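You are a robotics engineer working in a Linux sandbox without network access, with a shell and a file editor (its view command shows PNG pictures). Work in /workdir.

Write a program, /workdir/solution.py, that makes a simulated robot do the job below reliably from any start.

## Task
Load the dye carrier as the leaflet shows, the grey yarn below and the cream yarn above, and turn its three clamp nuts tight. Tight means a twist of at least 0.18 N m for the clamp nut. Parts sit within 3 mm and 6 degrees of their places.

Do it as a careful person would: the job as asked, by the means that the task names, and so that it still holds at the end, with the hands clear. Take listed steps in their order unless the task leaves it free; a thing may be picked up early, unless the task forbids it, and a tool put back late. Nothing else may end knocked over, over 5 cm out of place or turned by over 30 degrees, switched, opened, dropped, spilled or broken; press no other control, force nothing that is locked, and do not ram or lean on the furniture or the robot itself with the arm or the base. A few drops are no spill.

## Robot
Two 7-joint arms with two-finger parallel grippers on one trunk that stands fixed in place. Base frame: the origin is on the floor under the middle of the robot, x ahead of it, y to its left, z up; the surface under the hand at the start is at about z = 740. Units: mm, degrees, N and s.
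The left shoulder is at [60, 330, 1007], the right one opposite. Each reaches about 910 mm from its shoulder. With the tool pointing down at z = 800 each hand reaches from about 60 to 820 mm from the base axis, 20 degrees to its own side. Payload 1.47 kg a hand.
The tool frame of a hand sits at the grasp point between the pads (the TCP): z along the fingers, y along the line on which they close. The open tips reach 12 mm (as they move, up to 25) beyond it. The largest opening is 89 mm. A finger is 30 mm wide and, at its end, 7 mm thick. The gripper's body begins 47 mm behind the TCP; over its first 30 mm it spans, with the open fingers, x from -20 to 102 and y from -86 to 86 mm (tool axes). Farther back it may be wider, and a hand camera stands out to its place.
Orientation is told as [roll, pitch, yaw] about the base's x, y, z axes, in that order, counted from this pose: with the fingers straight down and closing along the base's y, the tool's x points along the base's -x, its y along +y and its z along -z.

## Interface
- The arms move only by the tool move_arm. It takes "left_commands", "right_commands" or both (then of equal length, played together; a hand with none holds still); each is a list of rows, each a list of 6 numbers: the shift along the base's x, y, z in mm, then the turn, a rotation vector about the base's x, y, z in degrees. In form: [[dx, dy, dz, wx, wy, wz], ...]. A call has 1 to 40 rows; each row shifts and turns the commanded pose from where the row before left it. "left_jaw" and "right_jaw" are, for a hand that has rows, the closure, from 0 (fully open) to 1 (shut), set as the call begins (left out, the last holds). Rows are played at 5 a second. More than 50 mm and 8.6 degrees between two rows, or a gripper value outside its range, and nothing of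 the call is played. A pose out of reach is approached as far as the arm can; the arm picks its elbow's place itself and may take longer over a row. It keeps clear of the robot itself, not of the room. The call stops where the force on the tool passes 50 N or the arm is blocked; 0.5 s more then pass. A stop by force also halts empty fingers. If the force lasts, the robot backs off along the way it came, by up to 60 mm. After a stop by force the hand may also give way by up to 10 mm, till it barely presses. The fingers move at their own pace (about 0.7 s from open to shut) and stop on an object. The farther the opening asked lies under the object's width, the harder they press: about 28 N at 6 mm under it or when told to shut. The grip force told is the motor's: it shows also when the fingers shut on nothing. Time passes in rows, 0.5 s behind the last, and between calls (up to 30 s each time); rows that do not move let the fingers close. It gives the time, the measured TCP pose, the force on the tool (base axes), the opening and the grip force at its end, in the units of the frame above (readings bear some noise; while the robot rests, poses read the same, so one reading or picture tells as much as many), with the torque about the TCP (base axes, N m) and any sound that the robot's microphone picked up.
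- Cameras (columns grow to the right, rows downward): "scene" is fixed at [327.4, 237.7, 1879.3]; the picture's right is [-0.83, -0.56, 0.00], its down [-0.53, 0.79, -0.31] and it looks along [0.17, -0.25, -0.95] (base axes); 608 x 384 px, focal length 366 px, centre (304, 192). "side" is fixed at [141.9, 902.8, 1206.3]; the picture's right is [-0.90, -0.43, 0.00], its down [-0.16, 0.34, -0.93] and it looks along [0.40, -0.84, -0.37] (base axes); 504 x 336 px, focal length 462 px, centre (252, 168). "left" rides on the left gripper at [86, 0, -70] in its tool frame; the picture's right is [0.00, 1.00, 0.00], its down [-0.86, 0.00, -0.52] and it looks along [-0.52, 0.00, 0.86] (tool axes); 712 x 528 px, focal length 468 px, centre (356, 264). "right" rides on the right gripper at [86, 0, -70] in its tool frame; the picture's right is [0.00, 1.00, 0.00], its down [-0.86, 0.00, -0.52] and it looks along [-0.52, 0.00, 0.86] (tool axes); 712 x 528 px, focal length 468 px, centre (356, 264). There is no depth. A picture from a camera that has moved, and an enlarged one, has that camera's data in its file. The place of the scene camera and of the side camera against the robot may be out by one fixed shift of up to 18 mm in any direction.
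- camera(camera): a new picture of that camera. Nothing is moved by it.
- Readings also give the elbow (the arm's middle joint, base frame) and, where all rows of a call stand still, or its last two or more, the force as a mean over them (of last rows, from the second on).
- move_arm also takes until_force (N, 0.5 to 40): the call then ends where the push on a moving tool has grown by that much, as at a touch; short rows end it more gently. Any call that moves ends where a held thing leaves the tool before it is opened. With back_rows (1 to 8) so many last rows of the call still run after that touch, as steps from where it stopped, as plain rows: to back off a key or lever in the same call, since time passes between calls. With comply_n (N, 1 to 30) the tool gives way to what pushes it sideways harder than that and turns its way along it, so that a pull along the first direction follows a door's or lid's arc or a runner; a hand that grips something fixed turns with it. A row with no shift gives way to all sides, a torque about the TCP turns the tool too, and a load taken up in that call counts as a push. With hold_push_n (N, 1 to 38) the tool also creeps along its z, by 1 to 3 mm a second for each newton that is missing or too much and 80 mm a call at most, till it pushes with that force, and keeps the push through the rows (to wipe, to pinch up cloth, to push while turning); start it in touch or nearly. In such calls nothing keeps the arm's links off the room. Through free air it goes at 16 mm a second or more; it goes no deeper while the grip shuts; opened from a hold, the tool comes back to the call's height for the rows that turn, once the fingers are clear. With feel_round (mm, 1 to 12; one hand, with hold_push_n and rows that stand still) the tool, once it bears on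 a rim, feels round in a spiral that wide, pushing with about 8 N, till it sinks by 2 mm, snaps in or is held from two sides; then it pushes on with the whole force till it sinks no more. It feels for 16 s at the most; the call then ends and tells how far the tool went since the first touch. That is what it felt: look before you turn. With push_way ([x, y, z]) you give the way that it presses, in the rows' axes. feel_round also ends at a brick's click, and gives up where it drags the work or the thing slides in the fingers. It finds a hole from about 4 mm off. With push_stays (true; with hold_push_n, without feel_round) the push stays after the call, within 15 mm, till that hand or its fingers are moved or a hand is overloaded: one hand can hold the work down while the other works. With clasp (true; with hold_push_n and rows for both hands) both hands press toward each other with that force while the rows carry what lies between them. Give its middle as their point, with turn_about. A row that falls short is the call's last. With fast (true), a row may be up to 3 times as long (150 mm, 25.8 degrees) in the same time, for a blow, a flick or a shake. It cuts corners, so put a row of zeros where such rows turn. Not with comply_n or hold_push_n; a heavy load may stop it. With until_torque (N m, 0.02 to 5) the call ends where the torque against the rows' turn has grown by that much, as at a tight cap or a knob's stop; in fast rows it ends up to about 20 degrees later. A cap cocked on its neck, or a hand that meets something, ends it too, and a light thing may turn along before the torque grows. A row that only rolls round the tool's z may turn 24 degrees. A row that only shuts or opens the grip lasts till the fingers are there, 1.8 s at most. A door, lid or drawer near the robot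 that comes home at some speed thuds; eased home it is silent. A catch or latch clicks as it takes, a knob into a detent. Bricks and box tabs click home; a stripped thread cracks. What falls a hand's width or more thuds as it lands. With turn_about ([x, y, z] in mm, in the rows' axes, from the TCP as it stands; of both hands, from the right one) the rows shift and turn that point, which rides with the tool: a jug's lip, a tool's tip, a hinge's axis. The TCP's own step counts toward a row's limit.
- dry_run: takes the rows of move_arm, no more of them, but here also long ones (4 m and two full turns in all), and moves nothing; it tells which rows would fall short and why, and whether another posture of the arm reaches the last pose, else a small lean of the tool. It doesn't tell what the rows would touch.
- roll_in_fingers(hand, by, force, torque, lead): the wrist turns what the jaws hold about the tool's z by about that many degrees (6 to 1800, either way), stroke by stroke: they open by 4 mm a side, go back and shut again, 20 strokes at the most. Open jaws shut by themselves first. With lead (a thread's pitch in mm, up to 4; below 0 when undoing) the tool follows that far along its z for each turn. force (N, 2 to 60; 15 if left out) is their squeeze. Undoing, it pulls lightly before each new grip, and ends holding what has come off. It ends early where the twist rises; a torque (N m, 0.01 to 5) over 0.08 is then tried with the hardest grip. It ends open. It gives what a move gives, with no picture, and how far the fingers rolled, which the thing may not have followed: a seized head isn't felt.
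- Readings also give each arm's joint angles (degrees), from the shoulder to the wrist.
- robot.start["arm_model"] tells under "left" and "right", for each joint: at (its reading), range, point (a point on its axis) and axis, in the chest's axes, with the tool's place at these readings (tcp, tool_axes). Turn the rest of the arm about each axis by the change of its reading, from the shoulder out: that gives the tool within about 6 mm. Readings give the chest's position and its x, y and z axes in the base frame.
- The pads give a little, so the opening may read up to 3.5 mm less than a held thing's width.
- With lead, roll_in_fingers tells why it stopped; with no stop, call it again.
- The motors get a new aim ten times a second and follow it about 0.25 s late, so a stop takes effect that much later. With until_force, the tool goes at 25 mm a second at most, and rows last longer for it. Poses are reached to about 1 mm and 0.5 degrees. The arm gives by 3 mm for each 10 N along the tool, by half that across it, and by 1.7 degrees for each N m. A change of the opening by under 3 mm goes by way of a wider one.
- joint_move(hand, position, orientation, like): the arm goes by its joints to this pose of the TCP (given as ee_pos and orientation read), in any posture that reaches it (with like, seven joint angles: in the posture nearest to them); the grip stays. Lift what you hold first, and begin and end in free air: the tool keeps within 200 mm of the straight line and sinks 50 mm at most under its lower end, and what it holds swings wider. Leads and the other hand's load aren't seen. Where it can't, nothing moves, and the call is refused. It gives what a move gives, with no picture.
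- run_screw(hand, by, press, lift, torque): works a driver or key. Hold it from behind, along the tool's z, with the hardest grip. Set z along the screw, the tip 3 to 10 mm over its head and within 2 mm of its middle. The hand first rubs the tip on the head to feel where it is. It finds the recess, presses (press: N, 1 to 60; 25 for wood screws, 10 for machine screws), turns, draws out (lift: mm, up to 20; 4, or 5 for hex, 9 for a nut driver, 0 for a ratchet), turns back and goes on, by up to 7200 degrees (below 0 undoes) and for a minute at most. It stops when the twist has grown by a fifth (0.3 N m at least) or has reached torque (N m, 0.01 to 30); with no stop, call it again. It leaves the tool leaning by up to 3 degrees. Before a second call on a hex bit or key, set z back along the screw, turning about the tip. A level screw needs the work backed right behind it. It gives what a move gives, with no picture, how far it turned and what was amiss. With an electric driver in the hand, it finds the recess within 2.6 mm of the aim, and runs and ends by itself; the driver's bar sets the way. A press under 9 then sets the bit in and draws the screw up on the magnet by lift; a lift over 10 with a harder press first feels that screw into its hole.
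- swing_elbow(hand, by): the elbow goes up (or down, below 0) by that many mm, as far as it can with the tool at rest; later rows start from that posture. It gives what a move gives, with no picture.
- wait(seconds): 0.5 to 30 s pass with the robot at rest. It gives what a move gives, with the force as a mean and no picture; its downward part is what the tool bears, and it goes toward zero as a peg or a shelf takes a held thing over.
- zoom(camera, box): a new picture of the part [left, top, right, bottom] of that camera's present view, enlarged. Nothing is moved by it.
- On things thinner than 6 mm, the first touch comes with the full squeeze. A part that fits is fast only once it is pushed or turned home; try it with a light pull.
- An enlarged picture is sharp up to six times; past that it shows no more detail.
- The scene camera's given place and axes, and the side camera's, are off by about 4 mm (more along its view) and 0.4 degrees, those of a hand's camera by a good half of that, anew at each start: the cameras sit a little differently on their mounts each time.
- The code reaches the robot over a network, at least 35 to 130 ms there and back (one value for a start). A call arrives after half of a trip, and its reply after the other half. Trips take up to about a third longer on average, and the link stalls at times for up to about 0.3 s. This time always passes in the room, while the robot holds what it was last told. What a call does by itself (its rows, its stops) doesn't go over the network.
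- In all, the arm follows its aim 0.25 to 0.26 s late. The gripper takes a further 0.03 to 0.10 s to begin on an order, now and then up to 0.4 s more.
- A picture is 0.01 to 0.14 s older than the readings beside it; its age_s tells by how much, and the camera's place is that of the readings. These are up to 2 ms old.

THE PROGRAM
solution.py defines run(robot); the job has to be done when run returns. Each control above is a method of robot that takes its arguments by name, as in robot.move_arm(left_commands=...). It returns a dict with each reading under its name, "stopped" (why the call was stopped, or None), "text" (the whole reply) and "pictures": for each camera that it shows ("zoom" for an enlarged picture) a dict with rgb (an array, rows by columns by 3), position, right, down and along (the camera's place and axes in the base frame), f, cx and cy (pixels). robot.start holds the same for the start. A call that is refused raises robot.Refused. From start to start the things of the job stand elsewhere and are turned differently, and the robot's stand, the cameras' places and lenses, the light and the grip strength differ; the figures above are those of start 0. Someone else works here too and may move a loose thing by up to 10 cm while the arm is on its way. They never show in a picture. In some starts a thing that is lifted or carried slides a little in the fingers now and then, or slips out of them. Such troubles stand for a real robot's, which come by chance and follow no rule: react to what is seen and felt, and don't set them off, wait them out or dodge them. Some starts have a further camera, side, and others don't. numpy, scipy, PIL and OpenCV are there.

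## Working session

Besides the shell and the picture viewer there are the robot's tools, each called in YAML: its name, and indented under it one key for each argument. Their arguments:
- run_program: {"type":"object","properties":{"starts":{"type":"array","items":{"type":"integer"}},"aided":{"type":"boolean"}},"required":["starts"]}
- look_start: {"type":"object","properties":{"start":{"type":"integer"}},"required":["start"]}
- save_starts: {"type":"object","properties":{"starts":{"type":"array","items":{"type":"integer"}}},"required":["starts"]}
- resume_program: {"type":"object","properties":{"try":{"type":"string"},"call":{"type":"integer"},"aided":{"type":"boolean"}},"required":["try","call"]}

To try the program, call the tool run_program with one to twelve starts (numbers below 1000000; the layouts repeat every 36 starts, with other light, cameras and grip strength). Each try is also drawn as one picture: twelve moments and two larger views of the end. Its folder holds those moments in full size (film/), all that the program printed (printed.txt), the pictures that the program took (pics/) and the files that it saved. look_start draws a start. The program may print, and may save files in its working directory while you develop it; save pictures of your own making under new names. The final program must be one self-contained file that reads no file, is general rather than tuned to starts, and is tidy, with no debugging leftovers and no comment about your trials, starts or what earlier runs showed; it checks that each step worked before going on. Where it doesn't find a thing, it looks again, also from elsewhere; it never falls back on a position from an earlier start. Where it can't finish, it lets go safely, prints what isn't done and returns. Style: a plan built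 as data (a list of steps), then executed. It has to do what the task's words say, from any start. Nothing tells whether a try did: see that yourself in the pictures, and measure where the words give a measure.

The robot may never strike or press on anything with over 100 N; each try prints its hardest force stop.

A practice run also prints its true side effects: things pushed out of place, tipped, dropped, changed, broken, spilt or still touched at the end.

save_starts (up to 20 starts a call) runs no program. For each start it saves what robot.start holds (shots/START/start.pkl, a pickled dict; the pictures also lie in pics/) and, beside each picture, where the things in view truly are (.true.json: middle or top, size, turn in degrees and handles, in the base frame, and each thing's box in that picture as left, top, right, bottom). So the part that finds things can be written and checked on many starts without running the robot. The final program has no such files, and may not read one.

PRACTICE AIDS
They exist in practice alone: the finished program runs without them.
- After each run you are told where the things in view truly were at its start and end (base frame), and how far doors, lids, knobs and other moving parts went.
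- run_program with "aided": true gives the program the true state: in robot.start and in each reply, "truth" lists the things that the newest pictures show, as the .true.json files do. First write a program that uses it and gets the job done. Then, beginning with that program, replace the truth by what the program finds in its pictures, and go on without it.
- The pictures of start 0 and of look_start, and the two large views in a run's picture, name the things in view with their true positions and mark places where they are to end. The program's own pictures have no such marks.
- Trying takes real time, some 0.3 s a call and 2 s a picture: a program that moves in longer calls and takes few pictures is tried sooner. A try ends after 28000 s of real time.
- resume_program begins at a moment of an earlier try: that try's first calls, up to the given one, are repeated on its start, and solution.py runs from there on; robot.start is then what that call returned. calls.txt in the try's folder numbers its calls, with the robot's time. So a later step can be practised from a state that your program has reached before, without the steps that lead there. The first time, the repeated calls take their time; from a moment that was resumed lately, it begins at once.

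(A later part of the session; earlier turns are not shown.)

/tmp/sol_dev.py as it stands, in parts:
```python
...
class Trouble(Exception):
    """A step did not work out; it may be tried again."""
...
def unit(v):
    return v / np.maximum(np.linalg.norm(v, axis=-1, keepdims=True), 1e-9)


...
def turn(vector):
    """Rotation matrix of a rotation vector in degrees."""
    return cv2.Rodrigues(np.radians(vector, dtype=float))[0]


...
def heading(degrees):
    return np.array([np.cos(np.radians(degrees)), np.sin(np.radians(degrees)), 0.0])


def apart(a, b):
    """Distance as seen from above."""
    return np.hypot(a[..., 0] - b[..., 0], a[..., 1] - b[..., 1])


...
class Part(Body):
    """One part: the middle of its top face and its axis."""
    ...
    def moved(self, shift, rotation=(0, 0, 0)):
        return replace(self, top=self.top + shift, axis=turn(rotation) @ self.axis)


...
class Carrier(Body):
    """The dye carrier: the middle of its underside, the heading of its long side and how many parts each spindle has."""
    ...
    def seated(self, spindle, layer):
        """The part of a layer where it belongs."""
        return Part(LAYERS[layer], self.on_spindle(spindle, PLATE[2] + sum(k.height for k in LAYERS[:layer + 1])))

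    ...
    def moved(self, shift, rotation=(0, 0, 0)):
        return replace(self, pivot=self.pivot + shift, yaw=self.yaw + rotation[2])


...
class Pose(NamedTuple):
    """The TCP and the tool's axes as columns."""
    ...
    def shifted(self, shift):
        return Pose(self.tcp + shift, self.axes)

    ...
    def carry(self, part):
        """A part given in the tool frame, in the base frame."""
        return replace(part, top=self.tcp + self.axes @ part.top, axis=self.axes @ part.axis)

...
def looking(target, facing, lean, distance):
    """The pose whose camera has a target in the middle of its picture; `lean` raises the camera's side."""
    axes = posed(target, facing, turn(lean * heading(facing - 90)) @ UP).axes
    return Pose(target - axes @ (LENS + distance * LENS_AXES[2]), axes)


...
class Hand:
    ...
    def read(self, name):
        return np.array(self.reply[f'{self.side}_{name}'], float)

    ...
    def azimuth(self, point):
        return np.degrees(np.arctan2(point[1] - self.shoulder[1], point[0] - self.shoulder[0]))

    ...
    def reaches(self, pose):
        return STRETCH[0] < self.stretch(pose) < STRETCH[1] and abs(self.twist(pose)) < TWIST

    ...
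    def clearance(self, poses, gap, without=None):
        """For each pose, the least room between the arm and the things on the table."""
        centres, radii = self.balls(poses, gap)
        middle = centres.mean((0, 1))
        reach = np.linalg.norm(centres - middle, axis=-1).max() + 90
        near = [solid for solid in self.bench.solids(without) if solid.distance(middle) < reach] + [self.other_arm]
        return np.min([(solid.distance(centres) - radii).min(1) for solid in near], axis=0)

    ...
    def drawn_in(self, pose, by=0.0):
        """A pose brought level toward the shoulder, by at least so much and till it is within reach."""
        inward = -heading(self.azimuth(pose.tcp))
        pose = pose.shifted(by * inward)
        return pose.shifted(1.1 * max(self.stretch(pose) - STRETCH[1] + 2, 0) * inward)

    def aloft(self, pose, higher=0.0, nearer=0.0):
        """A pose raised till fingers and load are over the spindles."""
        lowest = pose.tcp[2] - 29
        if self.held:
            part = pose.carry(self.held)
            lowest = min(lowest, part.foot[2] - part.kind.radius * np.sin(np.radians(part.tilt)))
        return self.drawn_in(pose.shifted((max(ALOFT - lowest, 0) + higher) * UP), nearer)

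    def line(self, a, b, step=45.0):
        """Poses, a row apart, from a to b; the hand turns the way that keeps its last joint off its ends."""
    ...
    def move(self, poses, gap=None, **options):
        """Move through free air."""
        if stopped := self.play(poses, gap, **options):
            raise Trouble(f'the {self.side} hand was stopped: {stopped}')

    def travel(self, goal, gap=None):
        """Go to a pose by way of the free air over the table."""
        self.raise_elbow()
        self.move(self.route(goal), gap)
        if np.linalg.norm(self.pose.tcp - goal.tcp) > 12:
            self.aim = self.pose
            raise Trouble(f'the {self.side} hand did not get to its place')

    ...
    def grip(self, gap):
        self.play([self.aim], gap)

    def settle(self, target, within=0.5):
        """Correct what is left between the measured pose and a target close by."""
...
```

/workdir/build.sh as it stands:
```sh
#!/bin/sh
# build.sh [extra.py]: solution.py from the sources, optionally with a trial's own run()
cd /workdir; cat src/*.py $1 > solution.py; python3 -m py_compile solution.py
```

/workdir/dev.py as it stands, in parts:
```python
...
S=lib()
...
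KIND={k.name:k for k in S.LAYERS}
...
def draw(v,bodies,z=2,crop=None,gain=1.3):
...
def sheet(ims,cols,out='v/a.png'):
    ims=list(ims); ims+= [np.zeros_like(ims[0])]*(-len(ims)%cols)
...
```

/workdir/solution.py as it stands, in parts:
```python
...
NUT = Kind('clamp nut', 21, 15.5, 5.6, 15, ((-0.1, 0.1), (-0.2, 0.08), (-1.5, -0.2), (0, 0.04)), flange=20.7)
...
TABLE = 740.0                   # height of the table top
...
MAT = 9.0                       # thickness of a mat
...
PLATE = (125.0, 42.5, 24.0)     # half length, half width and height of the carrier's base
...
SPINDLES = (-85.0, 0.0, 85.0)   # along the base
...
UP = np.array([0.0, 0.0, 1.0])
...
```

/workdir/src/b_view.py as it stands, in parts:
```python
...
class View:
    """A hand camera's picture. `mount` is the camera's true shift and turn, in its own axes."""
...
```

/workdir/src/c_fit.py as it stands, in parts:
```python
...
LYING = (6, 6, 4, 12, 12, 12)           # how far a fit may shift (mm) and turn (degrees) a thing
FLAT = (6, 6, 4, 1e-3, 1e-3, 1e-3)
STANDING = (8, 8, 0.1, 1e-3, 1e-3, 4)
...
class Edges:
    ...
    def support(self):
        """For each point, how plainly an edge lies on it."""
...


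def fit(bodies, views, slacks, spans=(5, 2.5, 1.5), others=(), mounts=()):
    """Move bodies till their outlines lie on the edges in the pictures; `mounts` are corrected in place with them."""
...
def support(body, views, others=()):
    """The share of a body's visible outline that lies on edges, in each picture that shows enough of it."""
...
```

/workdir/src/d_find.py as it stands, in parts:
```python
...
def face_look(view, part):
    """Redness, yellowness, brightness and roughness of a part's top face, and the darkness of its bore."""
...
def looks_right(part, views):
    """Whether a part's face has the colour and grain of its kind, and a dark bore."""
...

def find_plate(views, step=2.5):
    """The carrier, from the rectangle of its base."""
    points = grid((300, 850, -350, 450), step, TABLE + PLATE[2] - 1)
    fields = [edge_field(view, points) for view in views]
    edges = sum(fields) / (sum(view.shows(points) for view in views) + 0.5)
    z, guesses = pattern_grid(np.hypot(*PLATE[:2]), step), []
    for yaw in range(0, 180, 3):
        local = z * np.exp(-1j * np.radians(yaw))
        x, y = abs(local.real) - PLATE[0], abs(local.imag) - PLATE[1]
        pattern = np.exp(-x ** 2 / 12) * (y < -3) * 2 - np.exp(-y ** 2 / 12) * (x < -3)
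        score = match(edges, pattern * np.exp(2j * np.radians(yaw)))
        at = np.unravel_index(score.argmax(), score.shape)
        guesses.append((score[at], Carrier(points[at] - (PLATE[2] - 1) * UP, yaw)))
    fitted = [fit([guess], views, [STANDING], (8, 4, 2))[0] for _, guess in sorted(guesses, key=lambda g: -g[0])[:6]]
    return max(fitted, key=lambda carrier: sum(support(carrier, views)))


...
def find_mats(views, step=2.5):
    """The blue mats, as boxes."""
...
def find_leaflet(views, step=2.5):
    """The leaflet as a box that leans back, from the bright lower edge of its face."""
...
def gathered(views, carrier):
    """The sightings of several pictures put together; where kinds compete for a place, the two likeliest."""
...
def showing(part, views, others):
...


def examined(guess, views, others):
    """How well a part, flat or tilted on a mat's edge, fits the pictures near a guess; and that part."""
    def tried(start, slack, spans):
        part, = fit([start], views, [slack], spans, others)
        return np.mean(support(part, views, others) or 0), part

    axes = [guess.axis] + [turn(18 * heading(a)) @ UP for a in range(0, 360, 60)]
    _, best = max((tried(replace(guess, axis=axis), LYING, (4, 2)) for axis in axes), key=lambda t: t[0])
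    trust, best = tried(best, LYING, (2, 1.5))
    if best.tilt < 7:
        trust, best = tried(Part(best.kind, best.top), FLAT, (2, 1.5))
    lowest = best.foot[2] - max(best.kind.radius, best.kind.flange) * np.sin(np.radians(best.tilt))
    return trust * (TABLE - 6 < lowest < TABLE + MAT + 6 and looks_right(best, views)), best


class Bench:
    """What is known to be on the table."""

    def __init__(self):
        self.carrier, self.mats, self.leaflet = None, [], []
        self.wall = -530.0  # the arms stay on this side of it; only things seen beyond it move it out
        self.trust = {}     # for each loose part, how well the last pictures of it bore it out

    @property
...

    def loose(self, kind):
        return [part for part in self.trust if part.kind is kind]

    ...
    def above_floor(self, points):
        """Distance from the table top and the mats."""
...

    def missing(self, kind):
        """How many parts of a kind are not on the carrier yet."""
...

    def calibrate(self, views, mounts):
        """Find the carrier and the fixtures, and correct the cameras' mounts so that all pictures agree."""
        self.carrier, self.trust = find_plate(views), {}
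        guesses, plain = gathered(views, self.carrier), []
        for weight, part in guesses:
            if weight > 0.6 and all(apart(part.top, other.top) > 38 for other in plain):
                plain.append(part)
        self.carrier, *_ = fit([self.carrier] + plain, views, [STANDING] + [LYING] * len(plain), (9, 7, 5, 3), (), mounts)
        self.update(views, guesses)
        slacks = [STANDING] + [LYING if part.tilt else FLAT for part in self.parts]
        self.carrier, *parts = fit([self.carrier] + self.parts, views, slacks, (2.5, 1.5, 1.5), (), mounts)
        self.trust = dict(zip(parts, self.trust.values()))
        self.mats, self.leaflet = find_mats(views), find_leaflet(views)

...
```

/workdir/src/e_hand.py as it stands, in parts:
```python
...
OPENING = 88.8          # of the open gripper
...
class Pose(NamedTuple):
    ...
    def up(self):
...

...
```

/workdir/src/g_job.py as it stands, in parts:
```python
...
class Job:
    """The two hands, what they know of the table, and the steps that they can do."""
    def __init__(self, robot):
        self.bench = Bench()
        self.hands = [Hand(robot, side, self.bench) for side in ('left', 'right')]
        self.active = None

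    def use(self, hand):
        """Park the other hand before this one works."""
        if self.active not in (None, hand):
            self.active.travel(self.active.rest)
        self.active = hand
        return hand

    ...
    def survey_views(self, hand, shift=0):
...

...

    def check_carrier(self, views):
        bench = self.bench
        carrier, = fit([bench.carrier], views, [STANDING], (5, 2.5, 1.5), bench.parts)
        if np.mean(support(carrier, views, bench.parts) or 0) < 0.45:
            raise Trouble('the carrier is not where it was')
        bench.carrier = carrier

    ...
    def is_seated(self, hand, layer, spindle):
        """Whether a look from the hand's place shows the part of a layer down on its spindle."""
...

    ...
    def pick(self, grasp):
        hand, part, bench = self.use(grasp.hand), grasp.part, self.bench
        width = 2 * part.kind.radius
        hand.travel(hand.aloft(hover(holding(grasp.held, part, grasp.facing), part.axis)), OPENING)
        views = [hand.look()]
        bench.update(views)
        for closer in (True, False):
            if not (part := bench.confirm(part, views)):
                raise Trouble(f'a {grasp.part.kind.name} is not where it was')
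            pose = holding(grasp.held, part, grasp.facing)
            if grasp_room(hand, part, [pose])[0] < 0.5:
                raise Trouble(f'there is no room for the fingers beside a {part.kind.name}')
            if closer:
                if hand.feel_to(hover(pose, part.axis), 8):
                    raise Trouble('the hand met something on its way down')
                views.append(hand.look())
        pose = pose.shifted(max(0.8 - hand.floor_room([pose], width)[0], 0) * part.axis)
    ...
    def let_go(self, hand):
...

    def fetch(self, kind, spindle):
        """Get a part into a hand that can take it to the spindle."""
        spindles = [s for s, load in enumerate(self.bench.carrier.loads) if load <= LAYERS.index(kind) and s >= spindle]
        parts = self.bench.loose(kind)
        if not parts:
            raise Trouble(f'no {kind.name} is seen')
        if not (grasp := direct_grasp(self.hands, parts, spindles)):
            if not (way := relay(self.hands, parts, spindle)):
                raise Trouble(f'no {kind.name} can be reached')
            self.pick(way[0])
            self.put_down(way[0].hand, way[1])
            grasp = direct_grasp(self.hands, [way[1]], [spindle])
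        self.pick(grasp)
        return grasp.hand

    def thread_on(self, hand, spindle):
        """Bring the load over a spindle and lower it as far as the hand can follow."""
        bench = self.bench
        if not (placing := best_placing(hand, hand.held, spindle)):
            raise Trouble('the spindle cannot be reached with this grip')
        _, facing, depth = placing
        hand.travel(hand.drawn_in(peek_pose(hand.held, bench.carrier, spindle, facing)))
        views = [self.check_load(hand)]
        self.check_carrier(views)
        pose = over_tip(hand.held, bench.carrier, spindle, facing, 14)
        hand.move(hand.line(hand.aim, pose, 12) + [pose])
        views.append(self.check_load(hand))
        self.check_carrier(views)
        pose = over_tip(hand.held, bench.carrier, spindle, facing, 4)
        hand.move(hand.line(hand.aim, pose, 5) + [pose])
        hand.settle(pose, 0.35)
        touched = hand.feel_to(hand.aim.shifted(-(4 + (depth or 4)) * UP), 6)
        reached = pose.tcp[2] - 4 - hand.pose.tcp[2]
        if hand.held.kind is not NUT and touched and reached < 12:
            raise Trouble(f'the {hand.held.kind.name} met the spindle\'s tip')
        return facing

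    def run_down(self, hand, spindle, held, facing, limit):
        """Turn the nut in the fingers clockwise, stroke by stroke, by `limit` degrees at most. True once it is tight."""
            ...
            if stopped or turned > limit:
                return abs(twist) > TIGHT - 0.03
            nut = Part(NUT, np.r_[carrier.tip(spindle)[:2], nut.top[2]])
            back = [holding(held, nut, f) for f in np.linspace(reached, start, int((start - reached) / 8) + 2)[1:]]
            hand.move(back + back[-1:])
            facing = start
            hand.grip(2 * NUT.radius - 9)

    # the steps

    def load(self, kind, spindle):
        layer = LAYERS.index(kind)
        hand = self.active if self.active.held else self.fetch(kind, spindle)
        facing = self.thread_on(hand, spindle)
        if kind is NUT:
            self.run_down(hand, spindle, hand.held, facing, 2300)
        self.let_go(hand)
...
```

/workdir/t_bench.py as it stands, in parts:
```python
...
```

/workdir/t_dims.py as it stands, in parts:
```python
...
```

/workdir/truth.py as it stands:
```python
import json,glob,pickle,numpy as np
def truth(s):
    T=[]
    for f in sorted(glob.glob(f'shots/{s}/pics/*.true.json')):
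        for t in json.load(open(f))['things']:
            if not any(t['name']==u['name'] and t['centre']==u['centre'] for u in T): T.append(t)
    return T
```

```bash
cd /workdir && cat > lg <<'E'
#!/bin/sh
# lg RUN [sed range]: compact log
sed -n "${2:-1,\$}p" runs/$1/log.txt | sed 's/  */ /g;s/\[ /[/g;s/ \]/]/g' | cut -c1-${W:-230}
E
chmod +x lg; ./lg 013_start4; ./lg 013_start2; wc -l src/*
```

```text
 0 0.0 survey 
 1 0.8 mv r 1 [] [423. -187.7 1071.1] F [-0.3 0. 0.6] T [-0.04 0.01 -0.02] gap 88.8 0.0 
 2 2.6 joint_move None
 33 82.5 calibrated [array([3.05, -0.7 , 2.62, -0.22, -0.18, 0.02]), array([1.52, 0.69, -0.42, 0.16, -0.21, -0.05])] car[514.41 -9.16 739.77]89.95 15 2 1 -595.036492258611 [0.81 0.89 0.89 0.91 0.93 0.87 0.94 0.81 0.9 0.9 0.86 0.73
 33 82.5 load steel seat 0
 33 82.5 pick G(7.9 right steel[489.05 -176.65 752.37] lean 0 f108)
 35 120.3 confirm None 0 [0.94]
 35 120.3 TROUBLE pick a steel seat is not where it was
 35 120.3 END 41
 0 0.0 survey 
 3 9.4 mv l 1 [] [439.5 284.1 1004.1] F [0.6 -0.3 0.7] T [0.01 0. -0.01] gap 88.6 0.0 
 4 11.1 joint_move None
 33 82.0 calibrated [array([-0.93, 3.46, 3.61, 0.39, 0.02, -0.01]), array([1.09, -1.76, 1.66, -0.11, -0.04, 0.03])] car[575.04 146.8 739.79]102.22 15 2 1 -530.0 [0.89 0.9 0.84 0.92 0.9 0.9 0.84 0.9 0.8 0.86 0.87 0.94 0.71 0.73 0.7
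 33 82.0 load steel seat 0
 33 82.0 pick G(21.2 right steel[893.87 -195.41 752.41] lean 40 f36)
 35 118.8 confirm steel[893.43 -195.51 753.] 0.88 [0.88]
 36 124.1 mv r 21 ['until_force'] [884.5 -204.4 837.5] F [-0.3 -0.8 -0.6] T [-0.01 0. 0.01] gap 88.6 0.0 
 37 124.1 confirm steel[893.5 -195.5 753.] 0.87 [0.93 0.8]
 38 125.7 mv r 1 ['right_jaw'] [884.6 -204.5 837.6] F [0.1 0.3 -0.5] T [-0.01 -0.02 0.01] gap 50.3 0.1 
 39 128.5 mv r 11 ['until_force'] [884.8 -204.6 785.8] F [-0.5 0. -0.5] T [0.02 0.02 0.] gap 50.3 0.0 
 40 129.6 settled [-0.71 -0.06 0.07] [-0.3 0.03 -0.29]
 41 131.1 mv r 4 ['until_force'] [884.9 -202.8 768.8] F [0.8 0. 1.2] T [-0.01 0.05 -0.01] gap 50.3 0.0 
 43 133.1 settled [-0.51 -0.06 -0.03] [0.18 0.01 0.23]
 44 134.8 mv r 1 ['right_jaw'] [884.1 -202.2 769.1] F [-0.4 0.4 1.1] T [-0.01 0.02 0.04] gap 34.4 23.6 
 45 136.6 thread_on right 0
 47 141.9 held steel[-0.72 -0.98 21.29][0.62 -0. -0.79] [0.8]
 47 141.9 car[575.21 146.78 739.77]102.29 [0.85]
 49 143.8 held steel[-0.63 -1.08 21.54][0.61 -0. -0.79] [0.86]
 49 143.8 car[575.1 146.66 739.74]102.26 [0.84 0.85]
 54 149.3 settled [-0.28 -0.03 0.53] [-0.12 -0.11 0.18]
 55 154.7 mv r 24 ['until_force'] [582.9 56.8 795.7] F [1.2 2.8 -1.4] T [0.09 -0.02 0.04] gap 34.4 23.8 
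 56 155.7 mv r 1 ['right_jaw'] [582.6 55.5 795.7] F [-0.2 0.6 -0.5] T [-0.01 -0.01 -0.03] gap 49.4 0.0 
 59 158.5 seated True [0.83]
 59 158.5 load steel seat 1
 59 158.5 pick G(10.2 right steel[744.48 -175.74 758.7][0.37 0.01 0.93] lean 32 f12)
 61 169.4 confirm steel[744.32 -175.61 758.84][0.28 0.1 0.95] 0.95 [0.95]
 62 174.9 mv r 21 ['until_force'] [759.3 -170.6 836.8] F [-0.2 0.3 0.5] T [0.01 0. -0.01] gap 88.8 0.0 
 63 174.9 confirm steel[745.45 -175.3 760.81][0.29 0.14 0.94] 0.94 [0.96 0.92]
 64 176.4 mv r 1 ['right_jaw'] [759.3 -170.8 836.5] F [0.1 0.8 -0.7] T [0.01 0.02 -0.01] gap 49.7 0.0 
 65 179.0 mv r 10 ['until_force'] [748. -173.2 792.3] F [0.8 0. 0.6] T [-0.02 0.01 0.02] gap 49.7 0.0 
 66 180.1 settled [-0.46 -0.5 0.22] [0.06 0.08 0.19]
 67 181.5 mv r 4 ['until_force'] [743.3 -175.2 779.1] F [0.2 0.4 -0.1] T [0. -0.01 0.01] gap 49.7 0.0 
 68 182.6 settled [0.15 -0.1 -0.36] [-0.12 -0.38 -0.28]
 69 184.1 mv r 1 ['right_jaw'] [743. -174.1 778.8] F [1. -0.1 0.7] T [-0.01 -0.04 -0.01] gap 35.1 23.8 
 70 186.0 thread_on right 1
 72 191.0 held steel[-2.06 -1.11 21.59][0.58 0. -0.82] [0.86]
 72 191.0 car[575.17 146.91 739.69]102.25 [0.85]
 74 192.9 held steel[-2.21 -0.57 22.92][0.61 0. -0.79] [0.87]
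 74 192.9 car[575.1 146.86 739.64]102.27 [0.85 0.81]
 77 196.4 settled [-0.24 0.02 0.22] [0.19 -0.43 0.06]
 78 201.8 mv r 24 ['until_force'] [565.2 140.2 796.6] F [-0.3 -0.4 1.] T [0.01 0. 0.03] gap 34.8 23.4 
 79 202.8 mv r 1 ['right_jaw'] [565.2 140.2 796.6] F [0. 0.7 -0.7] T [-0.02 0. 0.02] gap 49.1 0.0 
 82 205.6 seated True [0.89]
 82 205.6 load steel seat 2
 82 205.6 pick G(7.6 left steel[452.03 -75.32 752.38] lean 0 f312)
 85 219.0 confirm steel[452.76 -75.71 753.] 0.82 [0.82]
 86 224.5 mv l 21 ['until_force'] [451.6 -75.1 838.9] F [0.2 0.8 0.2] T [0.05 0. 0.01] gap 88.6 0.0 
 87 224.5 confirm steel[452.54 -75.48 753.] 0.84 [0.9 0.78]
 88 226.0 mv l 1 ['left_jaw'] [451.5 -75.3 839.1] F [0.1 0.8 -0.4] T [0.01 0. 0.] gap 49.8 0.0 
 89 229.0 mv l 12 ['until_force'] [452.6 -75.1 783.4] F [-1. -0.1 0.3] T [0. -0.01 -0.02] gap 49.8 0.0 
 91 231.0 settled [-0.14 0.28 0.26] [-0.08 -0.21 -0.1]
 92 232.4 mv l 4 ['until_force'] [451.8 -76.2 767.7] F [-0.2 0.9 -0.2] T [-0.01 0.01 0.] gap 49.8 0.0 
 93 233.4 settled [-0.14 0.08 0.26] [0.08 0.21 -0.1]
 94 235.1 mv l 1 ['left_jaw'] [452.3 -75.4 766.6] F [-0.9 -0.8 0.1] T [-0.04 -0.01 -0.01] gap 34.4 24.0 
 95 237.3 mv l 7 [] [451.3 -75.6 835.9] F [-0.8 -0.1 0.7] T [-0.02 0.01 -0.03] gap 26.9 0.0 stopped in row 7 (left hand): the held thing left the tool; the commanded pose is now the measured one
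 95 237.3 TROUBLE pick the left hand was stopped: stopped in row 7 (left hand): the held thing left the tool; the commanded pose is now the measured one
 95 237.3 END 51
  265 src/a_head.py
   74 src/b_view.py
   90 src/c_fit.py
  238 src/d_find.py
  249 src/e_hand.py
  159 src/f_plan.py
  229 src/g_job.py
 1304 total
```

```bash
cd /workdir && cat >> dev.py <<'E'
def looks(run):
    out={}
    for n,side,mount,gap,held,car in pickle.load(open(f'runs/{run}/looks.pkl','rb')):
        fs=glob.glob(f'runs/{run}/pics/{n:03d}_{side}.png')
        if fs: out[n]=(fs[0][:-4],mount,gap,held,car)
    return out
def look(run,n):
    f,mount,gap,held,car=looks(run)[n]
    v=S.View(load(f),mount,gap); v.heldpart=S.Part(KIND[held[0]],held[1],held[2]) if held else None
    v.car=S.Carrier(car[0],car[1],car[2]) if car else None
    return v
E
python3 - <<'E'
from dev import *
v=look('013_start4',35); p=S.Part(S.SEAT,np.array([489.5,-177,753.])); t,p=S.examined(p,[v],[]); print(np.array(S.face_look(v,p)),v.tint)
a=look('013_start2',47); b=look('013_start2',49); c=look('013_start2',59)
h=S.Part(S.SEAT,np.array([-0.72,-0.98,21.29]),S.unit(np.array([.62,0,-.79])))
P=lambda v:S.Pose(v.tcp,v.tool_axes)
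sheet([draw(v,[p],1),draw(a,[a.car,P(a).carry(h)],1),draw(b,[b.car,P(b).carry(h)],1),draw(c,[c.car,c.car.seated(0,0)],1)],2)
E
```

```text
[0.01 0.01 0.25 0.01 0.83] [0.05 0.19]Traceback (most recent call last):
  File "<stdin>", line 3, in <module>
  File "/workdir/dev.py", line 53, in look
    f,mount,gap,held,car=looks(run)[n]
                         ~~~~~~~~~~^^^
KeyError: 47
```

View /workdir/v/a.png

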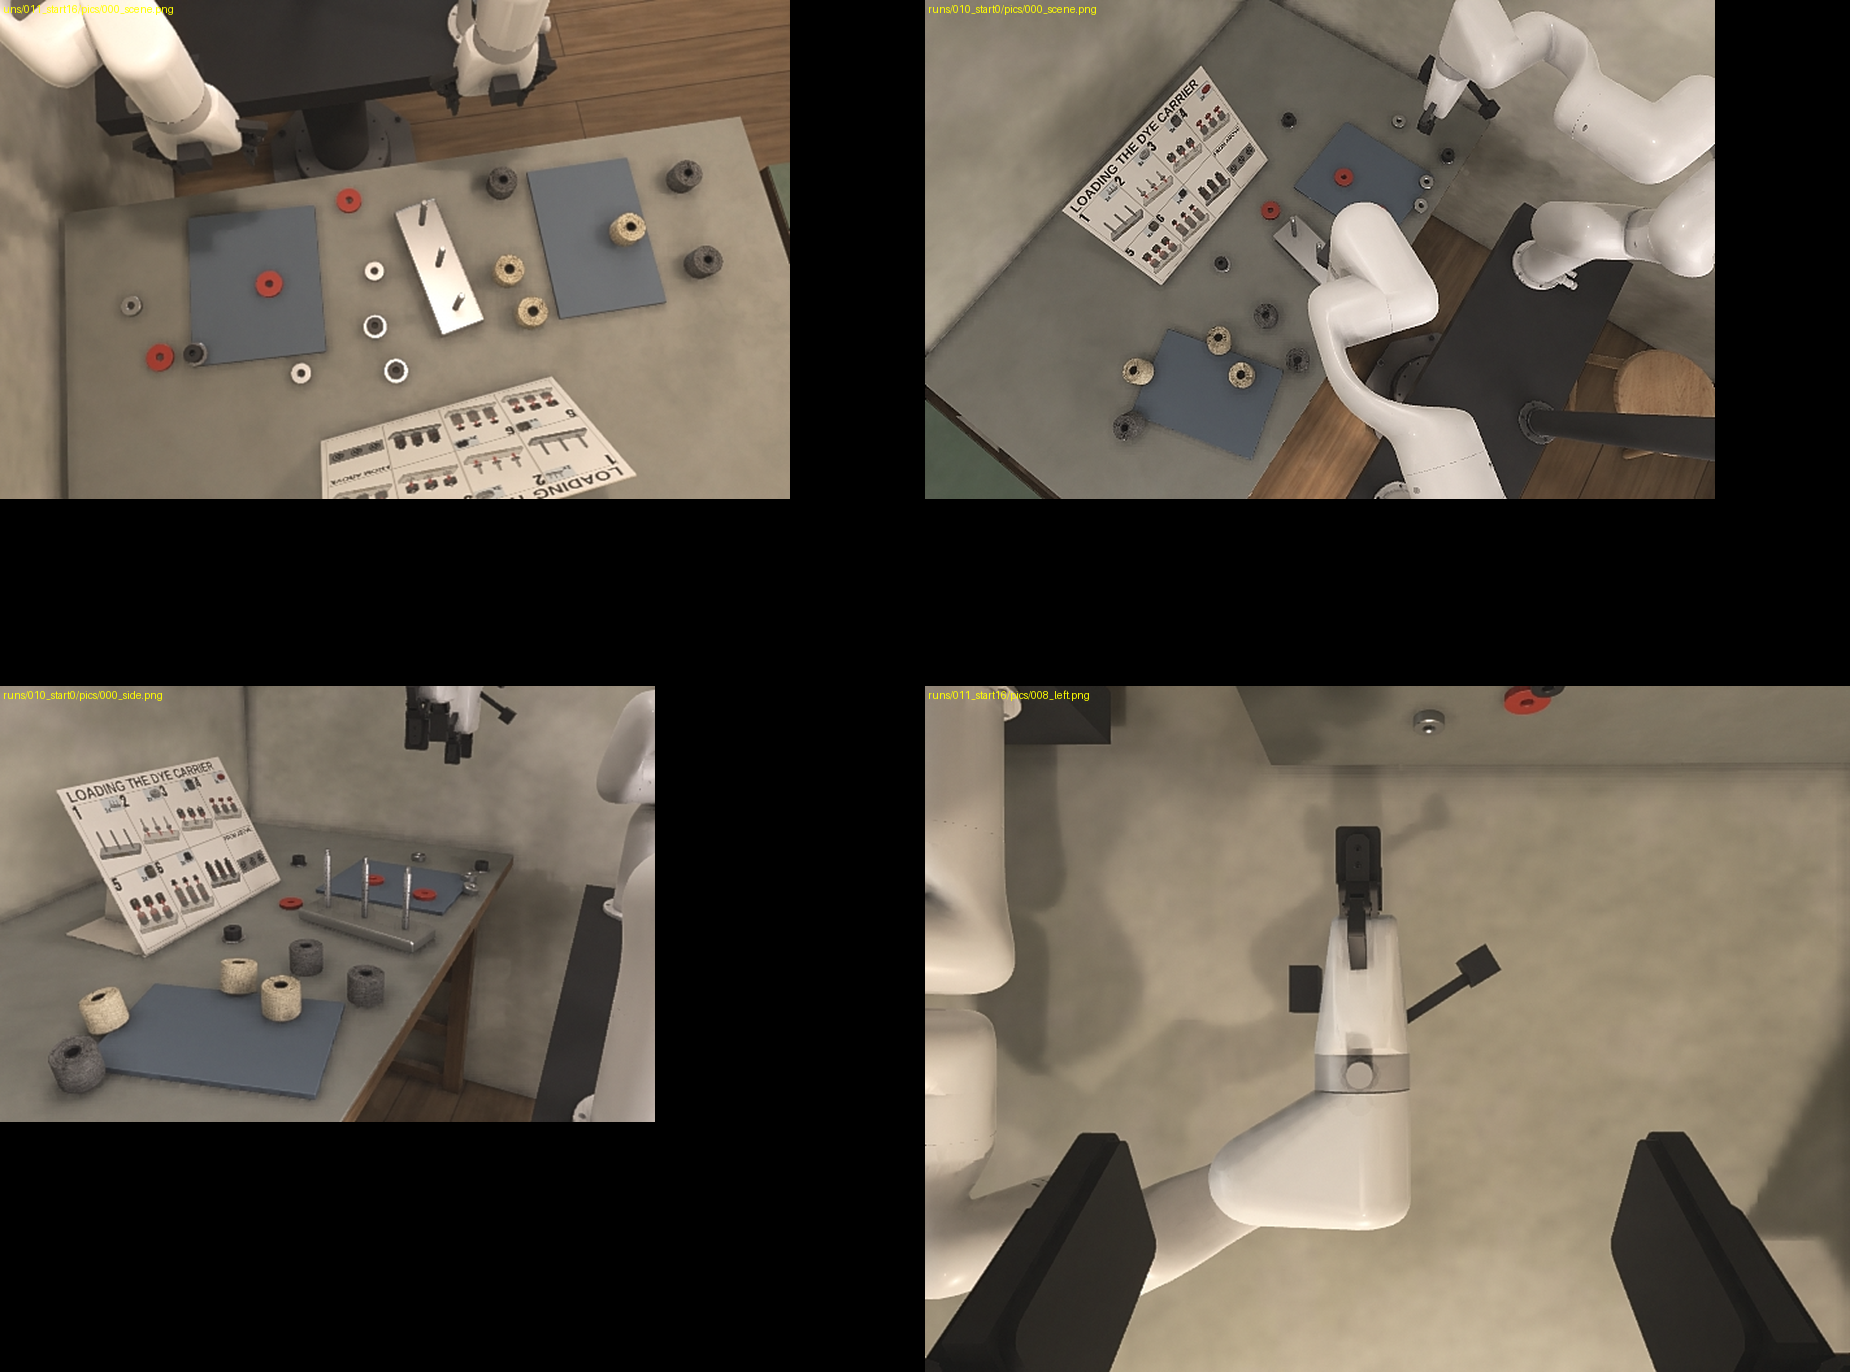

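```bash
cd /workdir && ls runs/013_start2/pics | grep png | tr '\n' ' '; python3 -c "
import pickle
print([l[0] for l in pickle.load(open('runs/013_start2/looks.pkl','rb'))])"; ls runs/013_start4/pics | grep png | tail -2
```

```text
000_left.png 000_right.png 000_scene.png 000_side.png 008_left.png 010_left.png 013_left.png 015_left.png 018_left.png 020_left.png 023_left.png 027_right.png 030_right.png 032_right.png 035_right.png 037_right.png 040_right.png 043_right.png 046_right.png 048_right.png 061_right.png 063_right.png 074_right.png 077_right.png 079_right.png 090_right.png 092_right.png 101_right.png 105_left.png 107_left.png [6, 8, 10, 12, 14, 16, 18, 21, 23, 25, 27, 29, 31, 33, 35, 37, 47, 49, 59, 61, 63, 72, 74, 82, 85, 87]
043_right.png
046_right.png
```

```bash
cd /workdir && python3 - <<'E'
s=open('dev.py').read()
a=s.index("def looks(run)"); b=s.index("def look(run,n)")
s=s[:a]+'''def looks(run):
    fs=sorted((f for f in glob.glob(f'runs/{run}/pics/*.png') if '/000_' not in f and ('left' in f or 'right' in f)),key=lambda f:int(os.path.basename(f).split('_')[0]))
    L=pickle.load(open(f'runs/{run}/looks.pkl','rb'))
    return {n:(f[:-4],mount,gap,held,car) for f,(n,side,mount,gap,held,car) in zip(fs,L)}
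'''+s[b:]
open('dev.py','w').write(s)
E
python3 - <<'E'
from dev import *
v=look('013_start4',35); p=S.Part(S.SEAT,np.array([489.5,-177,753.])); t,p=S.examined(p,[v],[]); print(t,p.top,np.array(S.face_look(v,p)),v.tint)
a=look('013_start2',47); b=look('013_start2',49); c=look('013_start2',59)
h=S.Part(S.SEAT,np.array([-0.72,-0.98,21.29]),S.unit(np.array([.62,0,-.79])))
P=lambda v:S.Pose(v.tcp,v.tool_axes)
sheet([draw(v,[p],1),draw(a,[a.car,P(a).carry(h)],1),draw(b,[b.car,P(b).carry(h)],1),draw(c,[c.car,c.car.seated(0,0)],1)],2)
E
```

```text
0.0 [ 490.64 -178.35  747.52] [0.01 0.   0.31 0.01 1.09] [0.05 0.19]
```

```bash
cd /workdir && python3 - <<'E'
s=open('src/d_find.py').read()
a=s.index("def examined"); b=s.index("class Bench")
s=s[:a]+s[b:]
a=s.index("    def calibrate(self")
s=s[:a]+'''    def others(self, part):
        return [self.carrier] + [other for other in self.trust if apart(other.top, part.top) > 32]

    def resting(self, part, lens):
        """A part slid along the line of sight till its lowest point is on the likeliest floor."""
        downhill = -unit(UP - part.axis[2] * part.axis)
        lowest = part.foot + max(part.kind.radius, part.kind.flange) * downhill
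        over_mat = self.above_floor(np.r_[lowest[:2], TABLE + MAT / 2]) < 0
        floor = min((TABLE, TABLE + MAT), key=lambda z: abs(z - lowest[2]) + 5 * (over_mat != (z > TABLE)))
        sight = part.top - lens
        return part.moved(sight * (floor - lowest[2]) / sight[2])

    def examine(self, guess, views):
        """How well a part, flat or tilted on a mat's edge, fits the pictures near a guess; and that part."""
        others, lens = self.others(guess), np.mean([view.lens for view in views], axis=0)

        def tried(start, slack, spans):
            part, = fit([start], views, [slack], spans, others)
            return np.mean(support(part, views, others) or 0), part

        axes = [guess.axis] + [turn(18 * heading(a)) @ UP for a in range(0, 360, 60)]
        _, best = max((tried(replace(guess, axis=axis), LYING, (4, 2)) for axis in axes), key=lambda t: t[0])
        _, best = tried(best, LYING, (2,))
        if best.tilt < 7:
            return tried(self.resting(Part(best.kind, best.top), lens), STANDING, (2, 1.5))
        return tried(self.resting(best, lens), TILTED, (2, 1.5))

    def confirm(self, part, views):
        """A known part as close pictures show it, or None if it is not there."""
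        trust, found = self.examine(part, views)
        if trust < 0.55:
            self.trust.pop(part, None)
            return None
        self.put(found, trust)
        return found

    def put(self, part, trust):
        others = self.others(part)
        self.trust = {other: t for other, t in self.trust.items() if other in others} | {part: trust}

    def calibrate(self, views, mounts):
        """Find the carrier and the fixtures, and correct the cameras' mounts so that all pictures agree."""
        self.carrier, self.trust = find_plate(views), {}
        guesses, plain = gathered(views, self.carrier), []
        for weight, part in guesses:
            if weight > 0.6 and all(apart(part.top, other.top) > 38 for other in plain):
                plain.append(part)
        self.carrier, *_ = fit([self.carrier] + plain, views, [STANDING] + [LYING] * len(plain), (9, 7, 5, 3), (), mounts)
        self.mats = find_mats(views)
        self.update(views, guesses)
        slacks = [STANDING] + [TILTED if part.tilt else STANDING for part in self.parts]
        self.carrier, *parts = fit([self.carrier] + self.parts, views, slacks, (2.5, 1.5, 1.5), (), mounts)
        self.trust = dict(zip(parts, self.trust.values()))
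        self.leaflet = find_leaflet(views)

    def update(self, views, guesses=None):
        """Check the known parts against new pictures and add those that have turned up."""
        for part in self.parts:
            if shown := showing(part, views, self.others(part)):
                checked, = fit([part], shown, [(1.5, 1.5, 0.1, 1, 1, 1)], (2.5,), self.others(part))
                self.trust[part] = np.mean(support(checked, shown, self.others(part)) or self.trust[part])
        for _, guess in guesses or gathered(views, self.carrier):
            rival = max([self.trust[part] for part in self.trust if part not in self.others(guess)], default=0)
            if rival < 0.7 and (shown := showing(guess, views, self.others(guess))):
                trust, part = self.examine(guess, shown)
                if trust > max(0.58, rival) and looks_right(part, shown):
                    self.put(part, trust)
        for kind in LAYERS:
            for part in sorted(self.loose(kind, 0), key=lambda p: -self.trust[p])[self.missing(kind):]:
                del self.trust[part]
        self.wall = min([self.wall] + [part.top[1] - 95 for part in self.parts if self.trust[part] > 0.65])
'''
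s=s.replace('''    def loose(self, kind):
        return [part for part in self.trust if part.kind is kind]''','''    def loose(self, kind, least=0.5):
        return [part for part, trust in self.trust.items() if part.kind is kind and trust >= least]''')
s=s.replace('''def find_plate(views, step=2.5):
    """The carrier, from the rectangle of its base."""''','''def find_plate(views, last=None, step=2.5):
    """The carrier, from the rectangle of its base; it keeps the loads and the way round that it last had."""''')
s=s.replace('''        guesses.append((score[at], Carrier(points[at] - (PLATE[2] - 1) * UP, yaw)))
''','''        guess = Carrier(points[at] - (PLATE[2] - 1) * UP, yaw)
        if last:
            guess = Carrier(guess.pivot, last.yaw + (yaw - last.yaw + 90) % 180 - 90, last.loads)
        guesses.append((score[at], guess))
''')
open('src/d_find.py','w').write(s)
s=open('src/c_fit.py').read()
s=s.replace("FLAT = (6, 6, 4, 1e-3, 1e-3, 1e-3)","TILTED = (6, 6, 0.3, 6, 6, 6)")
open('src/c_fit.py','w').write(s)

s=open('src/g_job.py').read()
s=s.replace('''        self.active = None

''','''        self.active = None
        self.lost_at = None         # where a part was last missed
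        self.offered = None         # layer and spindle over which a part has been lowered or lost
        self.carrier_moved = False

''',1)
s=s.replace('''    def check_carrier(self, views):''','''    def views_round(self, hand, point):
        """Pictures of a place on the table from several sides."""
        views = []
        for twist, lean in ((0, 20), (-70, 5), (70, 5)):
            pose = looking(np.r_[point[:2], TABLE], hand.azimuth(point) + twist, lean, 390)
            pose = hand.aloft(pose)
            if hand.reaches(pose) and hand.clearance([pose], OPENING)[0] > 15:
                self.use(hand).travel(pose, None if hand.held else OPENING)
                views.append(hand.look())
        return views

    def nearer_hand(self, point):
        return min(self.hands, key=lambda hand: apart(hand.shoulder, point))

    def search(self, kind):
        """Look again, near where a part was missed and then everywhere, till all of a kind are known."""
        bench = self.bench
        if self.lost_at is not None and len(bench.loose(kind)) < bench.missing(kind):
            bench.update(self.views_round(self.nearer_hand(self.lost_at), self.lost_at))
        for shift, hand in product((-40, 50), sorted(self.hands, key=lambda hand: hand is not self.active)):
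            if len(bench.loose(kind)) < bench.missing(kind):
                bench.update(self.survey_views(hand, shift))

    def find_carrier(self):
        bench = self.bench
        views = self.views_round(self.active, bench.carrier.pivot)
        bench.carrier = find_plate(views, bench.carrier)
        self.check_carrier(views)
        bench.update(views)
        self.carrier_moved = False

    def check_carrier(self, views):''')
s=s.replace('''            raise Trouble('the carrier is not where it was')''','''            self.carrier_moved = True
            raise Trouble('the carrier is not where it was')''')
s=s.replace('''            if not (part := bench.confirm(part, views)):
''','''            self.lost_at = part.top
            if not (part := bench.confirm(part, views)):
''')
s=s.replace('''        parts = self.bench.loose(kind)
        if not parts:''','''        self.search(kind)
        if not (parts := self.bench.loose(kind)):''')
s=s.replace('''        hand.settle(pose, 0.35)
''','''        hand.settle(pose, 0.35)
        self.offered = LAYERS.index(hand.held.kind), spindle
''')
a=s.index("    # the steps"); 
s=s[:a]+'''    def recover(self):
        """After trouble: see whether the hand still has its load, take it up out of the way and look."""
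        hand = self.active
        hand.grip(2 * hand.held.kind.radius - 9 if hand.held else max(hand.gap, 50))
        if hand.held and abs(hand.gap - 2 * hand.held.kind.radius) > 5:
            hand.held, self.lost_at = None, hand.pose.tcp
        hand.move(hand.line(hand.aim, hand.drawn_in(hand.aim.shifted(20 * UP)), 10))
        hand.move(hand.line(hand.aim, hand.aloft(hand.aim), 25))
        if self.carrier_moved:
            self.find_carrier()
        elif self.bench.carrier and not hand.held:
            hand.grip(OPENING)
            self.bench.update([hand.look()])

    # the steps

    def load(self, kind, spindle):
        layer = LAYERS.index(kind)
        hand = self.active if self.active.held else self.fetch(kind, spindle)
        facing = self.thread_on(hand, spindle)
        if kind is NUT:
            self.run_down(hand, spindle, hand.held, facing, 2300)
        self.let_go(hand)
        if not self.is_seated(hand, layer, spindle):
            raise Trouble(f'the {kind.name} is not seen on its spindle')
        self.bench.carrier.loads[spindle] = layer + 1

    def withdraw(self):
        self.active.travel(self.active.rest, OPENING)


# ---------------------------------------------------------------- the plan

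class Step(NamedTuple):
    what: str
    skill: object
    arguments: tuple = ()


PLAN = [Step('find the carrier and the parts', Job.survey),
        *(Step(f'put a {kind.name} on spindle {spindle + 1}', Job.load, (kind, spindle))
          for kind in LAYERS for spindle in range(len(SPINDLES))),
        Step('take the hands away', Job.withdraw)]
TRIES = 6


def attempt(job, step, refused):
    for tried in range(TRIES):
        try:
            if tried:
                job.recover()
            step.skill(job, *step.arguments)
            return True
        except (Trouble, refused) as trouble:
            print(f'Trouble with "{step.what}": {str(trouble)[:90]}')
    return False


def run(robot):
    job = Job(robot)
    for done, step in enumerate(PLAN):
        if not attempt(job, step, robot.Refused):
            print('Not done: ' + step.what)
            return
'''
open('src/g_job.py','w').write(s)
E
export OMP_NUM_THREADS=1; R=012 python3 t_bench.py 15 16 & R=010 python3 t_bench.py 0 24; wait; ./build.sh x_log.py
```

```text
18 [-3.26  1.32  5.33  0.01  0.24 -0.  ] [-0.06 -4.24  3.07  0.21  0.22 -0.12]
0 max [1.37 1.62 0.69 2.6 ] mean [ 0.32 -0.89  0.42] trust [0.67 0.67 0.75] car [ 0.6  -0.7  -0.24] 0.2 []
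24 [-0.11  0.01 -1.75  0.03 -0.07  0.16] [-2.5  -2.79 -1.13 -0.22 -0.14  0.19]
24 max [0.83 1.41 0.74 4.8 ] mean [ 0.12 -0.82  0.2 ] trust [0.69 0.71 0.72] car [-0.6  -0.49 -0.41] -0.1 []
20 [-0.92  0.52  2.1  -0.15  0.14 -0.21] [ 1.16  1.71 -1.29  0.09 -0.18  0.04]
15 max [1.41 1.17 0.71 2.  ] mean [0.69 0.07 0.36] trust [0.66 0.72 0.78] car [ 0.82 -0.22 -0.21] -0.3 []
23 [ 1.09  2.32 -0.    0.22 -0.15  0.2 ] [ 0.22 -2.62  1.14  0.07  0.22 -0.22]
16 max [0.87 0.94 0.71 0.  ] mean [-0.2   0.18  0.35] trust [0.73 0.75 0.78] car [-0.27  0.45 -0.15] 0.4 []
```

run_program:
  starts: [4,2,0]

```text
start 4: the program ran to its end; ended at 552 s after 247 calls; force stops 0; side effects: none; picture: runs/014_start4/film.png
truly, at the start (base frame, mm): dye carrier middle [515.0, -10.0, 809.0], turned -90.0 degrees; grey yarn package middle [614.0, 137.0, 761.0], turned -30.0 degrees; grey yarn package middle [413.0, 117.0, 761.0], turned -22.0 degrees; grey yarn package middle [506.0, 294.0, 770.0], turned -76.0 degrees; cream yarn package middle [626.0, 327.0, 770.0], turned 144.0 degrees; cream yarn package middle [637.0, 439.0, 766.0], turned -124.0 degrees; cream yarn package middle [373.0, -7.0, 761.0], turned 7.0 degrees; steel seat middle [320.0, -88.0, 746.0], turned -153.0 degrees; red spacer middle [403.0, -99.0, 744.0], turned -104.0 degrees; steel seat middle [640.0, -121.0, 746.0], turned 95.0 degrees; red spacer middle [623.0, -200.0, 751.0], turned 13.0 degrees; steel seat middle [490.0, -178.0, 746.0], turned 32.0 degrees; red spacer middle [377.0, -207.0, 753.0], turned -165.0 degrees; clamp nut middle [626.0, -501.0, 750.0], turned -132.0 degrees; clamp nut middle [330.0, -386.0, 750.0], turned 121.0 degrees; clamp nut middle [673.0, -295.0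, 750.0], turned 175.0 degrees
truly, at the end (base frame, mm): dye carrier middle [515.0, -10.0, 809.0], turned -90.0 degrees; grey yarn package middle [515.0, -95.0, 798.0], turned -48.0 degrees; grey yarn package middle [413.0, 117.0, 761.0], turned -22.0 degrees; grey yarn package middle [506.0, 294.0, 770.0], turned -76.0 degrees; cream yarn package middle [626.0, 327.0, 770.0], turned 144.0 degrees; cream yarn package middle [637.0, 439.0, 766.0], turned -124.0 degrees; cream yarn package middle [373.0, -7.0, 761.0], turned 7.0 degrees; steel seat middle [515.0, 75.0, 770.0], turned -128.0 degrees; red spacer middle [403.0, -99.0, 744.0], turned -104.0 degrees; steel seat middle [516.0, -10.0, 770.0], turned 65.0 degrees; red spacer middle [623.0, -200.0, 751.0], turned 13.0 degrees; steel seat middle [515.0, -95.0, 770.0], turned -60.0 degrees; red spacer middle [377.0, -207.0, 753.0], turned -165.0 degrees; clamp nut middle [626.0, -501.0, 750.0], turned -132.0 degrees; clamp nut middle [330.0, -386.0, 750.0], turned 121.0 degrees; clamp nut middle [673.0, -295.0, 750.0], turned 175.0 degrees
Trouble with "put a steel seat on spindle 1": there is no room for the fingers beside a steel seat
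Trouble with "put a steel seat on spindle 1": the steel seat met the spindle's tip
Trouble with "put a steel seat on spindle 1": the steel seat met the spindle's tip
Trouble with "put a steel seat on spindle 3": the fingers did not close on the steel seat
Trouble with "put a grey yarn package on spindle 2": a grey yarn package is not where it was
Trouble with "put a grey yarn package on spindle 2": a grey yarn package is not where it was
Trouble with "put a grey yarn package on spindle 2": a grey yarn package is not where it was
Trouble with "put a grey yarn package on spindle 2": a grey yarn package is not where it was
Trouble with "put a grey yarn package on spindle 2": a grey yarn package is not where it was
Trouble with "put a grey yarn package on spindle 2": a grey yarn package is not where it was
Not done: put a grey yarn package on spindle 2

start 2: the program ran to its end; ended at 1188 s after 550 calls; force stops 0; side effects: none; picture: runs/014_start2/film.png
truly, at the start (base frame, mm): dye carrier middle [575.0, 147.0, 809.0], turned -78.0 degrees; grey yarn package middle [720.0, 209.0, 761.0], turned 65.0 degrees; grey yarn package middle [460.0, 234.0, 761.0], turned -95.0 degrees; grey yarn package middle [649.0, 563.0, 761.0], turned -88.0 degrees; cream yarn package middle [665.0, 463.0, 770.0], turned -139.0 degrees; cream yarn package middle [504.0, 461.0, 770.0], turned -99.0 degrees; cream yarn package middle [579.0, 348.0, 770.0], turned -64.0 degrees; steel seat middle [743.0, -176.0, 753.0], turned -120.0 degrees; red spacer middle [769.0, -74.0, 744.0], turned -172.0 degrees; steel seat middle [452.0, -75.0, 746.0], turned 131.0 degrees; red spacer middle [455.0, 58.0, 744.0], turned 140.0 degrees; steel seat middle [894.0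, -196.0, 746.0], turned 67.0 degrees; red spacer middle [638.0, -71.0, 744.0], turned -47.0 degrees; clamp nut middle [686.0, -267.0, 759.0], turned -142.0 degrees; clamp nut middle [643.0, -417.0, 750.0], turned 99.0 degrees; clamp nut middle [733.0, 45.0, 750.0], turned -174.0 degrees
truly, at the end (base frame, mm): dye carrier middle [575.0, 147.0, 809.0], turned -78.0 degrees; grey yarn package middle [556.0, 230.0, 798.0], turned 63.0 degrees; grey yarn package middle [592.0, 64.0, 798.0], turned -163.0 degrees; grey yarn package middle [575.0, 147.0, 798.0], turned -128.0 degrees; cream yarn package middle [574.0, 147.0, 849.0], turned -168.0 degrees; cream yarn package middle [557.0, 230.0, 849.0], turned -127.0 degrees; cream yarn package middle [592.0, 64.0, 849.0], turned -95.0 degrees; steel seat middle [574.0, 147.0, 770.0], turned -115.0 degrees; red spacer middle [575.0, 147.0, 823.0], turned -162.0 degrees; steel seat middle [558.0, 230.0, 770.0], turned 169.0 degrees; red spacer middle [556.0, 229.0, 823.0], turned 162.0 degrees; red spacer middle [593.0, 64.0, 823.0], turned -52.0 degrees; clamp nut middle [593.0, 64.0, 880.0], turned 93.0 degrees; clamp nut middle [575.0, 147.0, 880.0], turned -69.0 degrees; clamp nut middle [557.0, 230.0, 880.0], turned 37.0 degrees; yarn package board middle [570.0, 402.0, 744.0], turned -88.0 degrees
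Trouble with "put a steel seat on spindle 2": the fingers did not close on the steel seat
Trouble with "put a steel seat on spindle 2": the steel seat met the spindle's tip
Trouble with "put a grey yarn package on spindle 3": there is no room for the fingers beside a grey yarn package

start 0: the program ran to its end; ended at 1246 s after 563 calls; force stops 0; side effects: none; picture: runs/014_start0/film.png
truly, at the start (base frame, mm): dye carrier middle [513.0, -37.0, 809.0], turned -12.0 degrees; grey yarn package middle [646.0, 509.0, 766.0], turned -62.0 degrees; grey yarn package middle [537.0, 148.0, 761.0], turned 41.0 degrees; grey yarn package middle [418.0, 190.0, 761.0], turned -118.0 degrees; cream yarn package middle [702.0, 410.0, 767.0], turned 176.0 degrees; cream yarn package middle [503.0, 286.0, 770.0], turned 18.0 degrees; cream yarn package middle [593.0, 254.0, 767.0], turned 175.0 degrees; steel seat middle [380.0, -300.0, 751.0], turned -142.0 degrees; red spacer middle [690.0, -79.0, 744.0], turned -9.0 degrees; steel seat middle [552.0, -482.0, 746.0], turned -146.0 degrees; red spacer middle [584.0, -257.0, 753.0], turned -138.0 degrees; steel seat middle [399.0, -363.0, 755.0], turned -19.0 degrees; red spacer middle [456.0, -219.0, 753.0], turned -91.0 degrees; clamp nut middle [802.0, -320.0, 750.0], turned -123.0 degrees; clamp nut middle [707.0, 103.0, 750.0], turned 20.0 degrees; clamp nut middle [393.0, -465.0, 750.0], turned -175.0 degrees
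truly, at the end (base frame, mm): dye carrier middle [513.0, -37.0, 809.0], turned -12.0 degrees; grey yarn package middle [430.0, -20.0, 798.0], turned -135.0 degrees; grey yarn package middle [513.0, -38.0, 798.0], turned 24.0 degrees; grey yarn package middle [597.0, -55.0, 798.0], turned -148.0 degrees; cream yarn package middle [430.0, -21.0, 849.0], turned 120.0 degrees; cream yarn package middle [596.0, -55.0, 849.0], turned 62.0 degrees; cream yarn package middle [513.0, -37.0, 849.0], turned 141.0 degrees; steel seat middle [430.0, -21.0, 770.0], turned 3.0 degrees; red spacer middle [430.0, -20.0, 823.0], turned 19.0 degrees; steel seat middle [596.0, -55.0, 770.0], turned -107.0 degrees; red spacer middle [597.0, -55.0, 823.0], turned -120.0 degrees; steel seat middle [514.0, -37.0, 770.0], turned 47.0 degrees; red spacer middle [513.0, -38.0, 823.0], turned -74.0 degrees; clamp nut middle [513.0, -37.0, 880.0], turned 107.0 degrees; clamp nut middle [596.0, -55.0, 880.0], turned -140.0 degrees; clamp nut middle [430.0, -20.0, 880.0], turned 88.0 degrees
Trouble with "put a steel seat on spindle 3": there is no room for the fingers beside a steel seat
Trouble with "put a grey yarn package on spindle 1": a grey yarn package is not where it was
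Trouble with "put a grey yarn package on spindle 1": the right hand did not get to its place
Trouble with "put a cream yarn package on spindle 1": the cream yarn package met the spindle's tip
Trouble with "put a cream yarn package on spindle 2": the cream yarn package met the spindle's tip
```

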